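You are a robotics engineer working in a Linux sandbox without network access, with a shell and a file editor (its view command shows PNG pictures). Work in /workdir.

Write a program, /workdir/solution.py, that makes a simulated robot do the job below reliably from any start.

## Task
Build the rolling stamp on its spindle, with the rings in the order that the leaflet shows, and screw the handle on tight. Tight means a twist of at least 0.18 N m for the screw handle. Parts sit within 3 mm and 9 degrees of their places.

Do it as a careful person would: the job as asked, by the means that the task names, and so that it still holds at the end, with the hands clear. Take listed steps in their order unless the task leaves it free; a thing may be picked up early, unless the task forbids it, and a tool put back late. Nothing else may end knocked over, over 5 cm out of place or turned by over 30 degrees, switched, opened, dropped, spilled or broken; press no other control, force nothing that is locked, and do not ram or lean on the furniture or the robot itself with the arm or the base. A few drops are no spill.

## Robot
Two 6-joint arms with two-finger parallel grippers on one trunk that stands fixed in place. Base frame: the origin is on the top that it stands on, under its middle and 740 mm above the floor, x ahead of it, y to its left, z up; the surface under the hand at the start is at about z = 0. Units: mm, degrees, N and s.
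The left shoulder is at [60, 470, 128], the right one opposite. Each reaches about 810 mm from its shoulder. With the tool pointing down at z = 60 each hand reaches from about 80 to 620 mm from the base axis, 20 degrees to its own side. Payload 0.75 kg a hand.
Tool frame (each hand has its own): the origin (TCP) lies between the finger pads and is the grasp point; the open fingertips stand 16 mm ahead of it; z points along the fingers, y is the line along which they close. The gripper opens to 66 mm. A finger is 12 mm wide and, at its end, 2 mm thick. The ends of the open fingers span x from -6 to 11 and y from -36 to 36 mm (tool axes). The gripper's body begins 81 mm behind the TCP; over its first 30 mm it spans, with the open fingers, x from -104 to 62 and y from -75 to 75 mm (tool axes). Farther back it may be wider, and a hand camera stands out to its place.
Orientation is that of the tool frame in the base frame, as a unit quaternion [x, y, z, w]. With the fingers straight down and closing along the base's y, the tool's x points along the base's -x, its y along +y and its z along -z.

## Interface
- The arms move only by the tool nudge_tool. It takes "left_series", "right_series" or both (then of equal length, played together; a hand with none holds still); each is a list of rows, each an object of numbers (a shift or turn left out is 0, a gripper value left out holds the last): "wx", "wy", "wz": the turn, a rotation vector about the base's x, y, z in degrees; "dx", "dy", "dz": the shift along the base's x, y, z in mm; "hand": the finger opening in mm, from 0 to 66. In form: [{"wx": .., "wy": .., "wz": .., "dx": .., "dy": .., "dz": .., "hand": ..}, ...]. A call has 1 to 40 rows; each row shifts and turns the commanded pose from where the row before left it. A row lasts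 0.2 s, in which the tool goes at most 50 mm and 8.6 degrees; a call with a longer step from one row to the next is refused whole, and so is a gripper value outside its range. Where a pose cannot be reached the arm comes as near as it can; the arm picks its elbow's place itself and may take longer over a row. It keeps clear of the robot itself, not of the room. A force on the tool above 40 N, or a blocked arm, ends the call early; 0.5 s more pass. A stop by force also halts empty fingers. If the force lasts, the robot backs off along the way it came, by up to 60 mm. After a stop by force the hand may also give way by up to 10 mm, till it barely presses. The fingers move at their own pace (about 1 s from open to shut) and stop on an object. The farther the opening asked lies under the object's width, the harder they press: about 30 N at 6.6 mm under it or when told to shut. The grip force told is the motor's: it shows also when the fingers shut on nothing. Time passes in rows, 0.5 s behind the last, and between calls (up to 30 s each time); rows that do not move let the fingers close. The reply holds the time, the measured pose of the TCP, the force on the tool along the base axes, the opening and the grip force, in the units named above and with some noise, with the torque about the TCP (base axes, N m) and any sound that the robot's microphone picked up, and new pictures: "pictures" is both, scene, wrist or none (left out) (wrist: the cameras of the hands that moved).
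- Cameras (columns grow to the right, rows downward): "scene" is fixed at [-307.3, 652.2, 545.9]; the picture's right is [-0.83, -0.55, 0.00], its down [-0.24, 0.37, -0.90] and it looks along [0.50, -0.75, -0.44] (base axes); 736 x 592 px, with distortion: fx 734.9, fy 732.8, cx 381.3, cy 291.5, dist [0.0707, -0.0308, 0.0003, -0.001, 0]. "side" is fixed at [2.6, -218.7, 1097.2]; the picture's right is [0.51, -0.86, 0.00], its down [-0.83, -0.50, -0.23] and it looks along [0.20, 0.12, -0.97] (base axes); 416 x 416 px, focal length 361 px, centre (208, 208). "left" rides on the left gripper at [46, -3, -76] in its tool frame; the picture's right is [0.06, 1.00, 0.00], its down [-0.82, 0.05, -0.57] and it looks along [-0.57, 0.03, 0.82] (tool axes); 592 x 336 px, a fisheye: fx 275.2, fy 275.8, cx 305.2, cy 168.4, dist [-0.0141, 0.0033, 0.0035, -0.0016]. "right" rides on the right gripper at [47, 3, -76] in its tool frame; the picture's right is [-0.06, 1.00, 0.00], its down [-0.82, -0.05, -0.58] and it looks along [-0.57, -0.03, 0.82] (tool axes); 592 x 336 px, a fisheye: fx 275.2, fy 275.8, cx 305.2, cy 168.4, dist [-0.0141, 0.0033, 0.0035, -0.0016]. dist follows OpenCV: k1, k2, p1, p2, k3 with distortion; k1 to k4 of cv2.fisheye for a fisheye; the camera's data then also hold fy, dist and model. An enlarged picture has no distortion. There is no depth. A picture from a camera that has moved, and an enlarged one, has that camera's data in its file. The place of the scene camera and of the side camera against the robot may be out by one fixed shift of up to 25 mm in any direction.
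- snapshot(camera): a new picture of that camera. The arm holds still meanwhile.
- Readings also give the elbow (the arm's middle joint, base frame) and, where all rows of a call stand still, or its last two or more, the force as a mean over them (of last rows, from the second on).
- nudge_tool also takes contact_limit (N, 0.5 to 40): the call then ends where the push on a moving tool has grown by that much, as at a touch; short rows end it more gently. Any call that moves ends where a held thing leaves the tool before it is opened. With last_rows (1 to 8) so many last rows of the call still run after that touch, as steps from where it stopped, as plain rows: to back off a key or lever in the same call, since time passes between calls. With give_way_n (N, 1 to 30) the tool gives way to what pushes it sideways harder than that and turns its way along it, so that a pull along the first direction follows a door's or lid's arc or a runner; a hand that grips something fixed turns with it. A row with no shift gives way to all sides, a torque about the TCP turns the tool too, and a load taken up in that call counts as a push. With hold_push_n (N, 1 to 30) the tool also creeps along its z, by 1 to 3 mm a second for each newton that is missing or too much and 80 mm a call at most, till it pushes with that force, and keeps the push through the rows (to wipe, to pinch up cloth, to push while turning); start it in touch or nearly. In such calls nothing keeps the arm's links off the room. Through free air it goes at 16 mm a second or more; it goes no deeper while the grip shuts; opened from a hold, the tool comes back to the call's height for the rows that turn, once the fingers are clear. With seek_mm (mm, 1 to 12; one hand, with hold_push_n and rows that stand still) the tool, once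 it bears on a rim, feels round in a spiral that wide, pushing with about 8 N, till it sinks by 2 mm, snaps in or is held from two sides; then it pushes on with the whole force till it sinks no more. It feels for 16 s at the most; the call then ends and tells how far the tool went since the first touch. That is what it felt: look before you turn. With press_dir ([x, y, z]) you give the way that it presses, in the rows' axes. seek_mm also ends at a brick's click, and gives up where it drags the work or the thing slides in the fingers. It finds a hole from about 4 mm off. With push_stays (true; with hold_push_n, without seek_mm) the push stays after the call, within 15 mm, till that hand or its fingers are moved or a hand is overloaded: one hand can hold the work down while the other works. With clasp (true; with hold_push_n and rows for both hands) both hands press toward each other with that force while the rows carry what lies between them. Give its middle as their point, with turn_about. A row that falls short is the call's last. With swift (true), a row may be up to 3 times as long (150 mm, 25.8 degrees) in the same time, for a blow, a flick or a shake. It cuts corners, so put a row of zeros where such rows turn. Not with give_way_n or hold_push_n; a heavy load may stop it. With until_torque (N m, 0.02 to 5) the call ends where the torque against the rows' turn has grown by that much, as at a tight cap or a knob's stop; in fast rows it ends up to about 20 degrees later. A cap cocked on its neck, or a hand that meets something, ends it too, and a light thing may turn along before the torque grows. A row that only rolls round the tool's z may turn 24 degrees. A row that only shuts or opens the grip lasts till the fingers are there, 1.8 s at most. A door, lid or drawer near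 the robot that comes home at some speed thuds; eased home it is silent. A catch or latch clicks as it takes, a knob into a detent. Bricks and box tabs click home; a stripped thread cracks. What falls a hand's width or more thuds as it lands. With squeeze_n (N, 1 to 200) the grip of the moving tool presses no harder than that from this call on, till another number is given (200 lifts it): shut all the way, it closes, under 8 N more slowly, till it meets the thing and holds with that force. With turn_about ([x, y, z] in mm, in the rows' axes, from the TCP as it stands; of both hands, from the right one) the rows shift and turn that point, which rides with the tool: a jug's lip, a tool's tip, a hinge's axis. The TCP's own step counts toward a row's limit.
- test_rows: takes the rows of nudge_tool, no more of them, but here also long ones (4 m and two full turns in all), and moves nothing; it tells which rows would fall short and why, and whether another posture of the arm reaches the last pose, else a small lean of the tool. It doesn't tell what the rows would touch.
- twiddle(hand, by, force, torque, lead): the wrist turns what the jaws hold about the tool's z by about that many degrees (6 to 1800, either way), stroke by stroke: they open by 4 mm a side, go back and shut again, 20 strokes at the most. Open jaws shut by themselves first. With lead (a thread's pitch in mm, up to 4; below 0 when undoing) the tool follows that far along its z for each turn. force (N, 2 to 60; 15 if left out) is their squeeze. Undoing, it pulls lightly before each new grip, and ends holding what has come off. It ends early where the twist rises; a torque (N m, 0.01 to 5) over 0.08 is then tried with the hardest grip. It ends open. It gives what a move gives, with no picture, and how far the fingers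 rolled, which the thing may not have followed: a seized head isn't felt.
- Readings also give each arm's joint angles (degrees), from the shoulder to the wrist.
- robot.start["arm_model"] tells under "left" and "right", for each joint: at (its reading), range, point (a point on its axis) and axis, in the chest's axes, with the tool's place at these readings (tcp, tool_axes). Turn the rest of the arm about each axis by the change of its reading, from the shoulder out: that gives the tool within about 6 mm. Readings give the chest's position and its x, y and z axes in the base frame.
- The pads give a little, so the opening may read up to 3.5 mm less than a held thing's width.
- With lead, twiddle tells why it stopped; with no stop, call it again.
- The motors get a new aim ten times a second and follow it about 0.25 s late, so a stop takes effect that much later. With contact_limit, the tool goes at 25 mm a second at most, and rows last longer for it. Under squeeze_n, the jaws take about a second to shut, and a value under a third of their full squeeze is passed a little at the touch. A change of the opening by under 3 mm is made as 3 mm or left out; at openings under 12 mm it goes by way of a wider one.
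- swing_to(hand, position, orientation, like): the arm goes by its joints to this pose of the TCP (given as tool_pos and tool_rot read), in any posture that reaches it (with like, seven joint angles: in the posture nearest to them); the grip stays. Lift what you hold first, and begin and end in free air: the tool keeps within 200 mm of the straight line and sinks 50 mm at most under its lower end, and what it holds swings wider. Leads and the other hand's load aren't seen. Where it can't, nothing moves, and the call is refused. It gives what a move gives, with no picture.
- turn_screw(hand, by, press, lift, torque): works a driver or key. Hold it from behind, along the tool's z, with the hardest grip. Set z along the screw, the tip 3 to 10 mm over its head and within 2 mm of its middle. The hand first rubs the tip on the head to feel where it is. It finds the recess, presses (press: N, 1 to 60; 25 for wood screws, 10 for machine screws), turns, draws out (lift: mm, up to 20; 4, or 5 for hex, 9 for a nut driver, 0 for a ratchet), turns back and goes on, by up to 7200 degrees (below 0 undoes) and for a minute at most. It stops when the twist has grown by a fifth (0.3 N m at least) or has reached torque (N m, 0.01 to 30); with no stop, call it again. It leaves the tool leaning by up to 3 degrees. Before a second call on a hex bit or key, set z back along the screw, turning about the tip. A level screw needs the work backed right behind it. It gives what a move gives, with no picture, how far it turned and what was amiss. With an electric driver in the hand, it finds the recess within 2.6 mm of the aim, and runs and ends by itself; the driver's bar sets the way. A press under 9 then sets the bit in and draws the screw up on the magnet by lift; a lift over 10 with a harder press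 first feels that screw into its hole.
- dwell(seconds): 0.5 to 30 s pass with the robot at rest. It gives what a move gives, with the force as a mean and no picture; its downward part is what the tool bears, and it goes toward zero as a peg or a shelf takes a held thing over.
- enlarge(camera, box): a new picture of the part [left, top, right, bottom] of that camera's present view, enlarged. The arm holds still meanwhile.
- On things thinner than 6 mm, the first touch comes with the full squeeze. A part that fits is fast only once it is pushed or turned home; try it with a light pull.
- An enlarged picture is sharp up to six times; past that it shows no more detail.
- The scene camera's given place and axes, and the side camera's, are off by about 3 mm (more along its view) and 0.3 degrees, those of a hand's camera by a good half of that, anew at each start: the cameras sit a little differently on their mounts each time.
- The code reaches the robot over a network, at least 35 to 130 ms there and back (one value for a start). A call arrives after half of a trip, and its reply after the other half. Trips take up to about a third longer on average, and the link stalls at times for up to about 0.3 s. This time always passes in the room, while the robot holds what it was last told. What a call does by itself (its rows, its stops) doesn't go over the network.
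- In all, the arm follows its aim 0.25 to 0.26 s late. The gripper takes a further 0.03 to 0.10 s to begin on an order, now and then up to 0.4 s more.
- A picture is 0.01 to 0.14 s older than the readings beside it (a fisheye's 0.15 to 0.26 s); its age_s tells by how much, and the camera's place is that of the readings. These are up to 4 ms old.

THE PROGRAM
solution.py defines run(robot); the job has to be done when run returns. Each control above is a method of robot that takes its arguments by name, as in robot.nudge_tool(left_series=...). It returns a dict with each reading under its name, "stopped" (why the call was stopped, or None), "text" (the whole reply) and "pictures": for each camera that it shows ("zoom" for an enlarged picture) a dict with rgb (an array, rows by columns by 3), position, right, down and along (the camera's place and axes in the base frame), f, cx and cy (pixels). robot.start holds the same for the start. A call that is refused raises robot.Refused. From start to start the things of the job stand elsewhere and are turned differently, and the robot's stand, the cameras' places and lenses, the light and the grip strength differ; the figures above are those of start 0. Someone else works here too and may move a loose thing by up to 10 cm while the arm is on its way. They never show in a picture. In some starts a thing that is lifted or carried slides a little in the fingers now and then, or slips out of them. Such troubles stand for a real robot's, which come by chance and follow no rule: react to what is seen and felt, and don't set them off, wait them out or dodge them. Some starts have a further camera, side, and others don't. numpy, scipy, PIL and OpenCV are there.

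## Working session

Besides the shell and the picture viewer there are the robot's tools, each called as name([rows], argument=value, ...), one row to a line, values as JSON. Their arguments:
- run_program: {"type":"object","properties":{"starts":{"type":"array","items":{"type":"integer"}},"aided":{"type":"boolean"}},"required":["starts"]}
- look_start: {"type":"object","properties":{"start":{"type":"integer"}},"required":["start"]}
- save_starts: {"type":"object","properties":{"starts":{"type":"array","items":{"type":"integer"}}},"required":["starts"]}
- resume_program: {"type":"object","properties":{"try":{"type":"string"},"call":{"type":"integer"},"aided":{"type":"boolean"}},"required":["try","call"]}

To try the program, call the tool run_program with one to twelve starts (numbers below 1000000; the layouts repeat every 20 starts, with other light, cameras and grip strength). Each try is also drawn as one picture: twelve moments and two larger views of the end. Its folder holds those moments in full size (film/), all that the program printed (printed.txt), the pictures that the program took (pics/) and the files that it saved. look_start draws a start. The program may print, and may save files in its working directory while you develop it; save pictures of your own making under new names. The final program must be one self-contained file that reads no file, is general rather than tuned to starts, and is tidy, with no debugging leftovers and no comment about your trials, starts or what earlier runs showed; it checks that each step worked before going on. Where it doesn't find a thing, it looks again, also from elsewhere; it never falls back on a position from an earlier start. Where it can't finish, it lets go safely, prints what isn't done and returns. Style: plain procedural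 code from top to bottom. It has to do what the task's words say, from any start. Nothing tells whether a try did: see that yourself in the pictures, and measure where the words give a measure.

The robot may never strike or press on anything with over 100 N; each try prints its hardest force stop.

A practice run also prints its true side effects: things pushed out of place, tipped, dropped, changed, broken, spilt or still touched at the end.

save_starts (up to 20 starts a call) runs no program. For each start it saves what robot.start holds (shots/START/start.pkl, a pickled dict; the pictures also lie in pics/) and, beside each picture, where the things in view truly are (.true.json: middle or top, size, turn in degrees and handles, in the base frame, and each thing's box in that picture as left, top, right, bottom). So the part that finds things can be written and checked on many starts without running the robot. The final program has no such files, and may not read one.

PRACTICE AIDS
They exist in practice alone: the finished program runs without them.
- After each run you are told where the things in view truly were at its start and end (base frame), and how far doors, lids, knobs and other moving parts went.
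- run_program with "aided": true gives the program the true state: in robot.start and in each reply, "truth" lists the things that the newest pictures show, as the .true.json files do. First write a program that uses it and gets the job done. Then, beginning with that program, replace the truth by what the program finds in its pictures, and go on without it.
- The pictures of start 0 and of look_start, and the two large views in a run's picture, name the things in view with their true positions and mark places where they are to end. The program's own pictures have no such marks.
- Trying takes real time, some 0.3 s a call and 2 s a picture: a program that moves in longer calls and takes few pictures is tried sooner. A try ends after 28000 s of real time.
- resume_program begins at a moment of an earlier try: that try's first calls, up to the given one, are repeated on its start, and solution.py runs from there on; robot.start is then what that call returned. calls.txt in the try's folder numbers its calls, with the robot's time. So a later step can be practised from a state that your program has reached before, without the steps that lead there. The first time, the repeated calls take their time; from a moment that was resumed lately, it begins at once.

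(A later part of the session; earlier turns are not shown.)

```bash
cd /workdir && cat src/50_discs.py
```

```text
# ---------------------------------------------------------------- taking and putting down

def floor_under(world, points, margin=0.0):
    return BOARD_TOP * (on_board(world, points) > -margin)


def tips(poses, width, opening):
    """The fingertips' corners, from shut on this width to open, for each tool pose."""
    corners = [(x, side * y, 16.65) for x in (-2.2, 2.8, 7.8) for side in (-1, 1) for y in (width / 2, opening / 2 + 3)]
    return np.einsum("nij,sj->nsi", poses[:, :3, :3], corners) + poses[:, None, :3, 3]


def opening_for(shape):
    return min(66.0, 2 * shape["radius"] + 18)


def forget(world, part):
    world["loose"] = [other for other in world["loose"] if other is not part]


def refresh(world, picture, centre, half):
    """Note rings and spacers that the picture shows in new places."""
    for find in sightings(picture, centre, half):
        place = find["pose"][:3, 3]
        known = any(part["name"] == find["name"] and norm(np.cross(part["pose"][:3, 3] - place, camera(picture)[:3, :3] @ find["ray"])) < 12
                    for part in world["loose"])
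        if not known and find["score"] > 2.2 and find["match"] > 0.8 and norm(place[:2] - world["spindle"]) > 55 and -12 < place[2] < 45:
            note("new place", find["name"], place, find["score"], find["match"])  #DBG
            if find["name"] != "spacer":
                world["loose"] = [part for part in world["loose"] if part["name"] != find["name"]]
            world["loose"].append({key: find[key] for key in ("name", "shape", "pose")})


def take(bot, world, arm, part, grip):
    """From just above it, go down to the grip, shut the fingers on the part and lift it."""
    slide(bot, arm, shifted(grip, UP * 16))
    settle(bot, arm, shifted(grip, UP * 16), level=1.5, height=3)
    if slide(bot, arm, shifted(grip, UP * 1.5), step=5, contact_limit=22) or not settle(bot, arm, grip, level=1.3, height=0.8):
        miss = tool_now(bot, arm)[:3, 3] - grip[:3, 3]
        if norm(miss[:2]) > 2.5 or abs(miss[2]) > 1.8:
            raise Failed(f"the fingers did not get down to the {part['name']}")
    tool = tool_now(bot, arm)
    opening = fingers(bot, arm, 0)
    note("shut", part["name"], opening, tool_now(bot, arm)[:3, 3] - tool[:3, 3])  #DBG
    if not -4.5 < opening - part["shape"]["width"] < 5:
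        fingers(bot, arm, opening_for(part["shape"]))
        raise Failed(f"the fingers missed the {part['name']}")
    forget(world, part)
    held = inverse(tool) @ part["pose"]
    arm["held"] = {**part, "pose": shifted(held, [0, -held[1, 3], 0])}
    if slide(bot, arm, shifted(tool, UP * 45), step=12) or not holding(bot, arm):
        raise Failed(f"the {part['name']} slipped out")


def holding(bot, arm):
    return arm["held"] is not None and reading(bot, arm, "opening") > arm["held"]["shape"]["width"] - 6


def free_spots(world, step):
    """Points on the board with room round them, and how much room each has."""
    spots = grid(np.r_[world["spindle"], BOARD_TOP], (330, 330), step).reshape(-1, 3)
    things = posts(world)
    room = np.minimum((norm(spots[:, None, :2] - things[:, :2]) - things[:, 2]).min(1), on_board(world, spots) + 10)
    enough = room > min(55, room.max() - 5)
    return spots[enough], room[enough]


def resting_cost(world, arm, held, rests):
    """How awkward it is to put the held part down in each of these poses."""
    tools, opening = rests @ inverse(held["pose"]), opening_for(held["shape"])
    cost = strain(world, arm, tools, opening, ("held", "floor"))
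    cost[tips(tools, opening, opening)[..., 2].min(1) < BOARD_TOP - 1] = np.inf
    return cost + strain(world, arm, shifted(tools, UP * 45), opening, ("held",))


def put_down(bot, world, arm, rest):
    """Lower the held part onto the board in the pose rest, let go and draw back. Returns the part."""
    tool = rest @ inverse(arm["held"]["pose"])
    travel(bot, world, arm, shifted(tool, UP * 45))
    slide(bot, arm, shifted(tool, UP * 8), step=12)
    if not holding(bot, arm):
        raise Failed(f"the {arm['held']['name']} slipped out")
    if not slide(bot, arm, shifted(tool, UP * 1.5), step=4, contact_limit=16):
        settle(bot, arm, shifted(tool, UP * 0.8), level=3, height=0.7, tries=3)
    part = {**arm["held"], "pose": tool_now(bot, arm) @ arm["held"]["pose"]}
    fingers(bot, arm, min(66, part["shape"]["width"] + 30))
    arm["held"] = None
    world["loose"].append(part)
    now = tool_now(bot, arm)
    slide(bot, arm, shifted(now, unit(UP - now[:3, 2]) * 60), step=15)
    return part


# ---------------------------------------------------------------- rings and spacers

def fingertip_grips(world, part, R):
    """With the tool axes R (many), the poses that take a ring or spacer by the fingertips,
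    and how far the fingertips then reach below its top."""
    shape, centre = part["shape"], part["pose"][:3, 3]
    poses = pose(R, centre - R @ [4.7, 0, 13.5])
    corners = tips(poses, shape["width"], opening_for(shape))
    underside = centre[2] - shape["height"] / 2
    error = underside - floor_under(world, centre)
    floor = floor_under(world, corners, 2.5) + (error if abs(error) < 2.5 else 0)
    poses[:, 2, 3] += np.maximum(floor + 2.3 - corners[..., 2], underside + 2.3 - corners[..., 2]).max(1)
    return poses, underside + shape["height"] - tips(poses, shape["width"], shape["width"])[..., 2].min(1)


def on_spindle(world, spins, height):
    return pose(np.array([turn([0, 0, spin]) for spin in spins]), np.r_[world["spindle"], height])


def threading_cost(world, arm, shape, held):
    """For parts held in these poses (many): the ways to turn them on the spindle, and how awkward each is."""
    spins = world["yaw"] + np.arange(0, 360, 60 if shape is RING else 20)
    low = max(world["top"] + shape["height"] / 2, STUD_TOP - 70)
    return spins, sum(strain(world, arm, on_spindle(world, spins, height) @ inverse(held)[:, None], shape["width"] + 14,
                             ("held", "stack", "shaft")) for height in (STUD_TOP + 45, low))


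def plan_grips(world, arm, part, R):
    """The grips with the tool axes R (many), and what each costs, counting the way onto the spindle."""
    shape, normal = part["shape"], part["pose"][:3, 2]
    grips, reach = fingertip_grips(world, part, R)
    cost = strain(world, arm, grips, opening_for(shape), (part, "floor"), margin=2.5)
    cost += strain(world, arm, shifted(grips, UP * 38), opening_for(shape)) / 2
    cost += np.where(reach > 3.2, 8 * np.maximum(5.5 - reach, 0), np.inf) + 150 * np.maximum(np.abs(R[:, :, 1] @ normal) - 0.06, 0)
    cost += np.abs(np.degrees(np.arccos(np.clip(-R[:, :, 2] @ normal, -1, 1))) - TILT) * 0.6
    cost[np.abs(R[:, :, 1] @ normal) > 0.26] = np.inf
    if np.isfinite(cost).any():
        held = inverse(grips[np.isfinite(cost)]) @ part["pose"]
        cost[np.isfinite(cost)] += np.minimum(threading_cost(world, arm, shape, held)[1].min(1), 150)
    return grips, cost


def best_grip(world, arms, part):
    """The cheapest grip on a ring or spacer: its cost, the arm and the tool's pose."""
    R = np.array([tool_axes(yaw, tilt) for yaw in np.arange(0, 360, 7.5) for tilt in (0, 15, 30, 40, 50)])
    plans = [(arm, *plan_grips(world, arm, part, R)) for arm in arms]
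    return min(((cost.min(), arm, grips[cost.argmin()]) for arm, grips, cost in plans), key=lambda plan: plan[0])


def measure_close(bot, arm, part):
    """Measure a lying ring or spacer in an enlarged picture. Returns whether it is there."""
    picture = close_up(bot, arm, top_of(part), part["shape"]["radius"] + 22)
    found = measure_disc([picture], part["shape"], part["pose"], 4.0)
    if found["match"] < 0.75:
        others = [find for find in discs_in(picture, top_of(part), (20, 20)) if find["name"] == part["name"]]
        found = max(others + [found], key=lambda find: find["match"])
    note("close", part["name"], "%.2f" % found["match"], found["pose"][:3, 3] - part["pose"][:3, 3], found["pose"][2, 3], between(found["pose"][:3, 2], UP))  #DBG
    keep("fit", (part["shape"], found["pose"]))  #DBG
    face = carry(found["pose"], rim(part["shape"]["height"] / 2, part["shape"]["radius"] - 5, 0)[0])
    colour = np.median(sample(picture["rgb"], pixels(picture, face)), axis=0)
    if found["match"] < 0.6 or name_of(part["shape"], colour) != part["name"]:
        return False
    part["pose"] = found["pose"]
    return True


def pick_disc(bot, world, name):
    """Find a ring or spacer of this name and take it up. Returns the arm that holds it."""
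    for _ in range(6):
        plans = [(*best_grip(world, bot["arms"], part), part) for part in world["loose"] if part["name"] == name]
        if not plans:
            raise Failed(f"no {name} in sight")
        cost, arm, grip, part = min(plans, key=lambda plan: plan[0])
        note("plan", name, arm["hand"], "%.0f" % cost, part["pose"][:3, 3], joints_for(arm, grip))  #DBG
        if cost == np.inf:
            raise Failed(f"no way to grip the {name}")
        make_way(bot, world, arm)
        fingers(bot, arm, 66)
        travel(bot, world, arm, shifted(grip, UP * 38))
        refresh(world, photo(bot, arm), top_of(part), (130, 130))
        if not any(part is other for other in world["loose"]):
            continue
        if not measure_close(bot, arm, part):
            forget(world, part)
            look_round(bot, world, top_of(part), [arm])
            continue
        grips, costs = plan_grips(world, arm, part, grip[None, :3, :3])
        if costs[0] < cost + 20:
            fingers(bot, arm, opening_for(part["shape"]))
            take(bot, world, arm, part, grips[0])
            return arm
    raise Failed(f"the {name} could not be taken up")


def look_round(bot, world, point, arms):
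    """Look from higher up, and from two sides, at what lies round a point."""
    yaws = np.arange(0, 360, 15)
    for _ in range(2):
        arm = look_at(bot, world, point, 300, (-15, 0), arms, yaws)
        refresh(world, photo(bot, arm), point, (200, 200))
        yaws = yaws[np.abs(wrap(yaws + 90 - bearing(tool_now(bot, arm)[:3, 1]))) > 50]


def measure_held(bot, arm, picture):
    """Measure how the ring or spacer sits in the fingers. Returns whether that worked."""
    shape = arm["held"]["shape"]
    tool = forward(arm, picture["joints"] + arm["offset"])
    best = {"match": 0}
    for shift, lean in itertools.product(((0, 0, 0), (0, 0, 4), (4, 0, 0), (-4, 0, 0), (0, 0, -4)), (0, 15, -15)):
        found = measure_disc([picture], shape, tool @ moved(arm["held"]["pose"], np.r_[shift, 0, lean, 0]), 3.0)
        found["pose"], _ = fit_outline([picture], shape, found["pose"], [2, 2, 2, 5, 5, 5], (0.8, 0.5))
        best = max(best, found, key=lambda find: find["match"])
        if best["match"] > 0.8:
            break
    held = inverse(tool) @ best["pose"]
    note("held", "%.2f" % best["match"], held[:3, 3] - arm["held"]["pose"][:3, 3], turn_of(held[:3, :3] @ arm["held"]["pose"][:3, :3].T))  #DBG
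    keep("fit", (shape, best["pose"]))  #DBG
    if best["match"] > 0.55:
        arm["held"]["pose"] = held
    return best["match"] > 0.55


def measure_tip(world, picture):
    """The pose of the stud's top with the shaft's hexagon, as this picture shows it."""
    expected = pose(turn([0, 0, world["yaw"]]), np.r_[world["spindle"], STUD_TOP])
    shape = {**TIP, "walls": [(max(-70, world["top"] + 12 - STUD_TOP), -20, 7, 6), TIP["walls"][1]]} if world["top"] < 178 else {**TIP, "walls": TIP["walls"][1:]}
    fits = [fit_outline([picture], shape, shifted(expected, heading(angle) * off), [2.5, 2.5, 0.5, 0.5, 0.5, 2.5], (2, 1.5, 1, 0.6, 0.5))
            for off, angle in [(0, 0.0)] + [(2.5, float(angle)) for angle in range(0, 360, 60)]]
    T, match = max(fits, key=lambda fit: fit[1] - 0.02 * norm(fit[0][:3, 3] - expected[:3, 3]))
    note("tip", "%.2f" % match, T[:3, 3] - expected[:3, 3], turn_of(T[:3, :3] @ expected[:3, :3].T))  #DBG
    keep("fit", (shape, T))  #DBG
    return T if match > 0.4 else expected


def hover(bot, world, arm):
    """Hold the part over the spindle and measure both. Returns the part's place on the stud's top."""
    shape = arm["held"]["shape"]
    for _ in range(4):
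        spins, cost = threading_cost(world, arm, shape, arm["held"]["pose"][None])
        if cost.min() == np.inf:
            raise Failed(f"the {arm['held']['name']} sits badly in the fingers")
        spin = spins[cost.argmin()]
        travel(bot, world, arm, on_spindle(world, [spin], STUD_TOP + 45)[0] @ inverse(arm["held"]["pose"]))
        picture = close_up(bot, arm, np.r_[world["spindle"], STUD_TOP + 22], 52)
        if not holding(bot, arm) or not measure_held(bot, arm, picture):
            raise Failed(f"the {arm['held']['name']} is not seen in the fingers")
        now = tool_now(bot, arm) @ arm["held"]["pose"]
        tip = measure_tip(world, picture)
        yaw = bearing(now[:3, 0])
        if shape is RING:
            yaw += wrap(bearing(tip[:3, 0]) - yaw, 60)
        place = pose(turn([0, 0, yaw]), tip[:3, 3] + UP * shape["height"] / 2)
        if norm(turn_of(place[:3, :3] @ now[:3, :3].T)) < 8:
            return place
    raise Failed(f"the {arm['held']['name']} does not keep still in the fingers")


def thread(bot, world, arm):
    """Pass the held ring or spacer down the shaft, let it go and draw the hand back."""
    shape, name = arm["held"]["shape"], arm["held"]["name"]
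    drop = STUD_TOP - world["top"]
    for wiggle in (0, 0, 5, -5):
        top = hover(bot, world, arm) @ spun(wiggle) @ inverse(arm["held"]["pose"])
        depths = np.linspace(0, drop - 1.5, 24)
        q = joints_for(arm, shifted(np.tile(top, (24, 1, 1)), -UP * depths[:, None]))
        fine = (clearance(world, arm, q, shape["width"], ("held", "stack")) > 1) & (joint_room(arm, q) > 0)
        deepest = depths[max(np.cumprod(fine).sum() - 1, 0)]
        slide(bot, arm, shifted(top, UP * 6), step=12)
        settle(bot, arm, shifted(top, UP * 4), level=0.8, height=2)
        stopped = slide(bot, arm, shifted(top, -UP * 9), step=4, contact_limit=20)
        if not stopped:
            settle(bot, arm, shifted(top, -UP * 9), level=1.0, height=2, tries=3)
            stopped = slide(bot, arm, shifted(top, -UP * deepest), step=5, contact_limit=22)
        now = tool_now(bot, arm)
        depth = top[2, 3] - now[2, 3]
        note("down", name, "%.1f of %.1f (%.1f)" % (depth, deepest, drop), (now[:3, 3] - top[:3, 3])[:2], reading(bot, arm, "wrist_force"), reading(bot, arm, "opening"))  #DBG
        if depth > min(32, deepest - 3.5) or not holding(bot, arm):
            break
        slide(bot, arm, shifted(now, UP * (depth + 30)), step=8)
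    else:
        raise Failed(f"the {name} does not go onto the shaft")
    fingers(bot, arm, min(66, shape["width"] + 24))
    arm["held"] = None
    draw_back(bot, world, arm)


def draw_back(bot, world, arm):
    """Take the open fingers from round the spindle."""
    now = tool_now(bot, arm)
    back = unit(-now[:3, 2] + np.cross(now[:3, 1], UP) * np.sign(now[:3, 0] @ np.cross(now[:3, 1], UP)) * 0.4)
    for distance in (70, 100, 130, 160):
        T = shifted(now, back * distance)
        if clearance(world, arm, joints_for(arm, T), reading(bot, arm, "opening"))[0] > 16:
            break
    slide(bot, arm, T, step=15, rest=2)


def seated(bot, world, arm, name, shape, base):
    """Whether a picture shows this ring or spacer lying on the spindle with its underside at base."""
    expected = on_spindle(world, [world["yaw"]], base + shape["height"] / 2)[0]
    picture = close_up(bot, arm, expected[:3, 3], 50)
    top = {**shape, "rims": shape["rims"][:1]}
    T, match = fit_outline([picture], top, expected, [1.5, 1.5, 1.5, 2, 2, 0.1], (3, 2, 1.2, 0.8, 0.6))
    face = carry(T, rim(shape["height"] / 2, shape["radius"] - 2.5, 0)[0])
    colour = np.median(sample(picture["rgb"], pixels(picture, face)), axis=0)
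    right = hue_of(colour)[1] < 0.35 if shape is SPACER else hue_of(colour)[1] > 0.3 and name_of(shape, colour) == name
    note("seated", name, "%.2f" % match, T[:3, 3] - expected[:3, 3], between(T[:3, 2], UP), hue_of(colour))  #DBG
    keep("fit", (top, T))  #DBG
    return right and match > 0.5 and abs(T[2, 3] - expected[2, 3]) < 3
```

```bash
cd /workdir && cat src/60_handle.py src/dbg.py; cat dev/s3.py dev/s4.py dev/rhead.py dev/r4.py
```

```text
# ---------------------------------------------------------------- the handle

def stands(T):
    return T[2, 2] > 0.9


def note_handle(world, found):
    """Keep this find as the handle's place, if it is a sure one."""
    note("handle", "%.2f %.2f" % (found["match"], found["score"]), found["pose"][:3, 3], bearing(found["pose"][:3, 2]).round(), between(found["pose"][:3, 2], UP).round(1))  #DBG
    keep("fit", (HANDLE, found["pose"]))  #DBG
    if found["score"] < 1.0 or found["match"] < 0.5:
        return None
    part = {key: found[key] for key in ("name", "shape", "pose")}
    world["loose"] = [other for other in world["loose"] if other["shape"] is not HANDLE] + [part]
    return part


def find_handle(bot, world, near):
    """Look for the handle round a point, from more than one side if need be, and measure it."""
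    yaws, point = np.arange(0, 360, 15), np.r_[near[:2], 26.0]
    for distance in (220, 300, 300):
        arm = look_at(bot, world, point, distance, (-15, 0, 15), bot["arms"], yaws)
        found = handle_in(photo(bot, arm), point, (130, 130), 2.4)
        if found["score"] > 0.7:
            point = np.r_[found["pose"][:2, 3], 26.0]
            part = note_handle(world, handle_in(close_up(bot, arm, point, 65), point, (15, 15)))
            if part:
                return part
        yaws = yaws[np.abs(wrap(yaws + 90 - bearing(tool_now(bot, arm)[:3, 1]))) > 40]
    raise Failed("the handle is not in sight")


def lying_grips(world, T, leans):
    """Grips on the lying handle, with the fingers pointing toward its flange by these angles from its axis."""
    across = unit(np.cross(UP, T[:3, 2]))
    T = pose(np.c_[np.cross(across, T[:3, 2]), across, T[:3, 2]], T[:3, 3])
    grips = T @ np.array([pose(tool_axes(yaw, way * lean), UP * (90 - lean) / 5) for lean in leans for yaw, way in ((0, 1), (180, -1))])
    corners = tips(grips, HANDLE["width"], opening_for(HANDLE))
    grips[:, 2, 3] += np.maximum(floor_under(world, corners, 2.5) + 2.5 - corners[..., 2], 0).max(1)
    return grips


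def top_grips(T):
    """The six grips from above on the standing handle's flats."""
    return pose(np.array([tool_axes(bearing(T[:3, 0]) + 60 * k, 0) for k in range(6)]), T[:3, 3] - UP * 7)


def taking_cost(world, arm, part, grips):
    return (strain(world, arm, grips, opening_for(HANDLE), (part, "floor"), margin=2.5)
            + strain(world, arm, shifted(grips, UP * 60), opening_for(HANDLE), (part,)) / 2)


def screwing_arm(world, arms):
    return min(arms, key=lambda arm: norm(arm["shoulder"][:2] - world["spindle"]))


def standing_rests(world, arms):
    """Poses in which to stand the handle for the screwing arm, and how awkward each is for it."""
    spots, room = free_spots(world, 40)
    places = spots + UP * HANDLE["height"] / 2
    grips = np.array([top_grips(pose(p=place)) for place in places])
    cost = np.sort(taking_cost(world, screwing_arm(world, arms), None, grips), axis=1)[:, 1] + np.maximum(90 - room, 0) / 5
    spins = [turn([0, 0, spin]) for spin in range(0, 360, 20)]
    good = np.argsort(cost)[:min(40, np.isfinite(cost).sum())]
    return np.array([pose(R, places[k]) for k in good for R in spins]), np.repeat(cost[good], len(spins))


def plan_standing(world, arms, part):
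    """How to go on with the lying handle: the arm, its grip, and the pose in which to put it down.

    That is standing on its flange; where no grip allows it, lying so that one will.
    """
    clear = {**world, "loose": [other for other in world["loose"] if other is not part]}
    rests, rest_cost = standing_rests(clear, arms)
    plans, later = [], []
    for arm in arms:
        grips = lying_grips(world, part["pose"], (38, 45, 55))
        for k, (grip, cost) in enumerate(zip(grips, taking_cost(world, arm, part, grips))):
            costs = resting_cost(clear, arm, {**part, "pose": inverse(grip) @ part["pose"]}, rests) + rest_cost
            plans.append((cost + costs.min(), arm, grip, rests[costs.argmin()]))
            later.append((costs.min(), arm, k))
    if min(plan[0] for plan in plans) < 60:
        return min(plans, key=lambda plan: plan[0])
    after, helper, k = min(later, key=lambda option: option[0])
    rests = np.array([lying_handle(yaw, spot + UP * 18) for spot in free_spots(clear, 60)[0] for yaw in range(0, 360, 30)])
    rest_cost = 2 * taking_cost(clear, helper, None, np.array([lying_grips(clear, T, (38, 45, 55))[k] for T in rests]))
    good = np.argsort(rest_cost)[:60]
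    for arm in arms:
        grips = lying_grips(world, part["pose"], (65, 80, 95, 110, 125))
        for grip, cost in zip(grips, taking_cost(world, arm, part, grips)):
            costs = resting_cost(clear, arm, {**part, "pose": inverse(grip) @ part["pose"]}, rests[good]) + rest_cost[good]
            plans.append((cost + costs.min() + after + 40, arm, grip, rests[good][costs.argmin()]))
    return min(plans, key=lambda plan: plan[0])


def reach_for_handle(bot, world, arm, part, grip):
    """Go above the grip, measure the handle again and take it. Returns whether it was still there."""
    make_way(bot, world, arm)
    fingers(bot, arm, 66)
    travel(bot, world, arm, shifted(grip, UP * 60))
    picture = reddened(close_up(bot, arm, part["pose"][:3, 3], 60))
    T, match = measure_handle([picture], part["pose"], [4, 4, 2, 3, 3, 8])
    note("handle close", "%.2f" % match, T[:3, 3] - part["pose"][:3, 3], turn_of(T[:3, :3] @ part["pose"][:3, :3].T))  #DBG
    keep("fit", (HANDLE, T))  #DBG
    if match < 0.5 or norm(T[:3, 3] - part["pose"][:3, 3]) > 8:
        return False
    if stands(T):
        T = pose(turn([0, 0, bearing(T[:3, 0])]), T[:3, 3])
        grip = max(top_grips(T), key=lambda option: option[:3, 0] @ grip[:3, 0])
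    else:
        grip = shifted(grip, (T[:3, 3] - part["pose"][:3, 3]) * [1, 1, 0])
    part["pose"] = T
    take(bot, world, arm, part, grip)
    return True


def measure_held_handle(bot, arm):
    """Measure how the handle sits in the fingers."""
    picture, tool = reddened(photo(bot, arm)), tool_now(bot, arm)
    picture["free"] = None
    fits = [measure_handle([picture], tool @ moved(arm["held"]["pose"], np.r_[shift, 0, lean, 0]), [3, 1, 3, 1.5, 6, 1.5])
            for shift in ((0, 0, 0), (0, 0, 5), (4, 0, 0), (-4, 0, 0)) for lean in (0, 10, -10)]
    T, match = max(fits, key=lambda fit: fit[1])
    held = inverse(tool) @ T
    note("held handle", ["%.2f" % f[1] for f in fits], held[:3, 3] - arm["held"]["pose"][:3, 3], turn_of(held[:3, :3] @ arm["held"]["pose"][:3, :3].T), held[:3, 3], held[:3, 2])  #DBG
    keep("fit", (HANDLE, T))  #DBG
    if not holding(bot, arm) or match < 0.3:
        raise Failed("the handle is not seen in the fingers")
    arm["held"]["pose"] = held


def pick_handle(bot, world, near):
    """Stand the handle on its flange, then take it from above. Returns the arm that holds it."""
    for _ in range(7):
        part = find_handle(bot, world, near)
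        near = part["pose"][:3, 3]
        if stands(part["pose"]):
            arm, grips = screwing_arm(world, bot["arms"]), top_grips(part["pose"])
            cost = taking_cost(world, arm, part, grips)
            if cost.min() == np.inf:
                raise Failed("the handle stands out of reach")
            if reach_for_handle(bot, world, arm, part, grips[cost.argmin()]):
                return arm
            continue
        cost, arm, grip, rest = plan_standing(world, bot["arms"], part)
        note("handle plan", cost, arm["hand"], joints_for(arm, grip), rest[:3, 3], rest[:3, 2], joints_for(arm, rest @ inverse(part["pose"]) @ grip))  #DBG
        if cost == np.inf:
            raise Failed("no way to grip the handle")
        if reach_for_handle(bot, world, arm, part, grip):
            travel(bot, world, arm, shifted(rest @ inverse(arm["held"]["pose"]), UP * 45))
            measure_held_handle(bot, arm)
            near = put_down(bot, world, arm, rest)["pose"][:3, 3]
    raise Failed("the handle could not be taken up")


def plumb(arm, held, foot, roll):
    """The tool pose that holds the handle's underside at foot, leaning no more than the arm's reach needs."""
    out = bearing(foot - arm["shoulder"])
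    for lean in np.arange(0, 20, 0.5):
        R = turn(heading(out - 90) * lean) @ tool_axes(out + roll, 0)
        T = pose(R, foot - R @ carry(held, -UP * HANDLE["height"] / 2))
        if joint_room(arm, joints_for(arm, T)) > 1:
            return T
    raise Failed("the spindle is out of reach")


def set_on_stud(bot, world, arm):
    """Set the held handle's hole on the stud."""
    stud, roll = np.r_[world["spindle"], STUD_TOP], 0
    beside = stud + UP * 14 + heading(bearing(stud - arm["shoulder"]) + roll) * 24
    travel(bot, world, arm, plumb(arm, arm["held"]["pose"], beside, roll))
    measure_held_handle(bot, arm)
    stud = measure_tip(world, close_up(bot, arm, stud, 30))[:3, 3]
    top = plumb(arm, arm["held"]["pose"], stud + UP * 3, roll)
    slide(bot, arm, plumb(arm, arm["held"]["pose"], stud + UP * 8, roll), step=8)
    settle(bot, arm, top, level=0.5, height=1.2)
    return top
import pickle, time, traceback, os
np.set_printoptions(precision=2, suppress=True, linewidth=220)
REC = []
CLOCK = [0]
def note(*a):
    with open('log.txt', 'a') as f: print('%4d %6.1f' % (len(REC), CLOCK[0]), *a, file=f)
class Proxy:
    def __init__(self, robot):
        self.robot = robot; self.start = robot.start; self.Refused = robot.Refused; self.truth = None
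    def __getattr__(self, name):
        def f(**kw):
            r = getattr(self.robot, name)(**kw)
            CLOCK[0] = r.get('clock', CLOCK[0])
            rr = {k: v for k, v in r.items() if k != 'pictures'}
            rr['pictures'] = {c: {k: v for k, v in p.items() if k != 'rgb'} for c, p in (r.get('pictures') or {}).items()}
            REC.append((name, kw, rr))
            if r.get('truth'): self.truth = r['truth']
            extra = [l for l in r['text'].split('\n') if 'sound' in l or 'heard' in l]
            if extra: note('SOUND', extra)
            return r
        return f
KEEP = {}
def keep(key, value): KEEP.setdefault(key, []).append((len(REC), value))
_run = run
def run(robot):
    p = Proxy(robot)
    try: _run(p)
    except Exception: note(traceback.format_exc()); raise
    finally:
        st = {k: v for k, v in robot.start.items() if k != 'pictures'}
        pickle.dump(dict(start=st, rec=REC, keep=KEEP), open('rec.pkl', 'wb'))
def run(robot):
    arms=[make_arm(robot.start,h) for h in HANDS]
    bot={"robot":robot,"reply":robot.start,"arms":arms}
    world={"loose":[],"top":SEAT_TOP}
    P=take_stock(bot,world,arms); h=spot_handle(world,P)
    keep('arms',[{k:v for k,v in a.items() if k not in ('free','lens')} for a in arms]); keep('world',pickle.loads(pickle.dumps(world))); keep('handle',h)
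    world['loose'].append({'name':'handle','shape':HANDLE,'pose':pose(p=h+UP*10)})
    order=read_leaflet(bot,world); note(order)
    for name in [n for r in order for n in (r,'spacer')][:-1]:
        arm=pick_disc(bot,world,name); shape=arm['held']['shape']
        thread(bot,world,arm)
        ok=seated(bot,world,arm,name,shape,world['top']); world['top']+=shape['height']
    for arm in arms: park(bot,world,arm)
def state(tag, bot, world):
    keep(tag, pickle.dumps((bot['arms'], world)))
def run(robot):
    arms=[make_arm(robot.start,h) for h in HANDS]
    bot={"robot":robot,"reply":robot.start,"arms":arms}
    world={"loose":[],"top":SEAT_TOP}
    try: note(open('/workdir/layouts.txt').read()[:20])
    except Exception as e: note(e)
    P=take_stock(bot,world,arms); h=spot_handle(world,P)
    world['loose'].append({'name':'handle','shape':HANDLE,'pose':pose(p=h+UP*10)})
    order=read_leaflet(bot,world); note(order)
    arm=pick_handle(bot,world,h)
    top=set_on_stud(bot,world,arm)
    state('state',bot,world)
    def show(tag):
        now=tool_now(bot,arm); note(tag,now[:3,3]-top[:3,3],reading(bot,arm,'wrist_force'),reading(bot,arm,'wrist_torque'),reading(bot,arm,'opening'),joints_now(bot,arm),bot['reply']['stopped'])
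    def truth():
        r=robot.snapshot(camera='scene'); note([ (t['centre'],t['yaw'],t['tilt']) for t in r.get('truth',[]) if 'handle' in t['name']])
    show('above'); truth()
    for d in (4,6,8,10,12):
        s=slide(bot,arm,shifted(top,-UP*d),step=2,contact_limit=12); show('down %d'%d)
        if s: break
    truth()
    for k in range(4):
        r=call(bot,'twiddle',hand=arm['hand'],by=720,force=15,torque=0.3,lead=1.0); note(r['text'][:400]); show('tw'); truth()
def restore(robot, run, k=0):
    arms,world=pickle.loads(pickle.load(open('/workdir/runs/'+run+'/rec.pkl','rb'))['keep']['state'][k][1])
    for part in world['loose']+[a['held'] for a in arms if a['held']]:
        part['shape']={14:RING,8:SPACER,66:HANDLE}[part['shape']['height']]
    return {"robot":robot,"reply":robot.start,"arms":arms},world
def run(robot):
    bot,world=restore(robot,'014_start42'); arm=bot['arms'][0]
    stud=np.r_[world['spindle'],STUD_TOP]; held=arm['held']['pose']
    def show(tag,pic=True):
        now=tool_now(bot,arm); tr=''
        if pic:
            r=robot.snapshot(camera='scene'); tr=[ (t['centre'],t['yaw'],t['tilt']) for t in r.get('truth',[]) if 'handle' in t['name']]
        note(tag,now[:3,3]-stud,np.array(reading(bot,arm,'wrist_force')),np.array(reading(bot,arm,'wrist_torque')),reading(bot,arm,'opening'),joints_now(bot,arm)[5].round(1),(bot['reply']['stopped'] or '')[:90],tr)
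    def roll(by,lead=0.0,**kw):
        n=int(np.ceil(abs(by)/20)); T=tool_now(bot,arm); z=inverse(arm['base'])[:3,:3]@T[:3,2]
        z=Rotation.from_quat(reading(bot,arm,'tool_rot')).as_matrix()[:,2]
        rows=[dict(zip(('wx','wy','wz','dx','dy','dz'),np.r_[z*by/n,z*lead*by/360/n].tolist()))]*n
        return call(bot,'nudge_tool',**{arm['hand']+'_series':rows},**kw)
def restore(robot, run, k=0):
    arms,world=pickle.loads(pickle.load(open('/workdir/runs/'+run+'/rec.pkl','rb'))['keep']['state'][k][1])
    for part in world['loose']+[a['held'] for a in arms if a['held']]:
        part['shape']={14:RING,8:SPACER,66:HANDLE}[part['shape']['height']]
    return {"robot":robot,"reply":robot.start,"arms":arms},world
def run(robot):
    bot,world=restore(robot,'014_start42'); arm=bot['arms'][0]
    stud=np.r_[world['spindle'],STUD_TOP]; held=arm['held']['pose']
    def show(tag,pic=True):
        now=tool_now(bot,arm); tr=''
        if pic:
            r=robot.snapshot(camera='scene'); tr=[ (t['centre'],t['yaw'],t['tilt']) for t in r.get('truth',[]) if 'handle' in t['name']]
        note(tag,now[:3,3]-stud,np.array(reading(bot,arm,'wrist_force')),np.array(reading(bot,arm,'wrist_torque')),reading(bot,arm,'opening'),joints_now(bot,arm)[5].round(1),(bot['reply']['stopped'] or '')[:90],tr)
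    def roll(by,lead=0.0,**kw):
        n=int(np.ceil(abs(by)/20)); T=tool_now(bot,arm); z=inverse(arm['base'])[:3,:3]@T[:3,2]
        z=Rotation.from_quat(reading(bot,arm,'tool_rot')).as_matrix()[:,2]
        rows=[dict(zip(('wx','wy','wz','dx','dy','dz'),np.r_[z*by/n,z*lead*by/360/n].tolist()))]*n
        return call(bot,'nudge_tool',**{arm['hand']+'_series':rows},**kw)
    R=pickle.load(open('/workdir/runs/017_start42/rec.pkl','rb'))['rec']
    row=[kw for n,kw,r in R if 'until_torque' in kw][0]['left_series'][0]; z=unit([row['wx'],row['wy'],row['wz']])
    def roll(by,step=20,rest=0,**kw):
        n=int(np.ceil(abs(by)/step))
        rows=[dict(zip(('wx','wy','wz'),(z*by/n).tolist()))]*n+[{'dx':0.0}]*rest
        return call(bot,'nudge_tool',**{arm['hand']+'_series':rows},**kw)
    show('start')
    roll(180); show('180')
    for k in range(4): roll(10,rest=3); show('10')
    for k in range(22): roll(3,rest=3); show('3')
    fingers(bot,arm,50); show('open')
```

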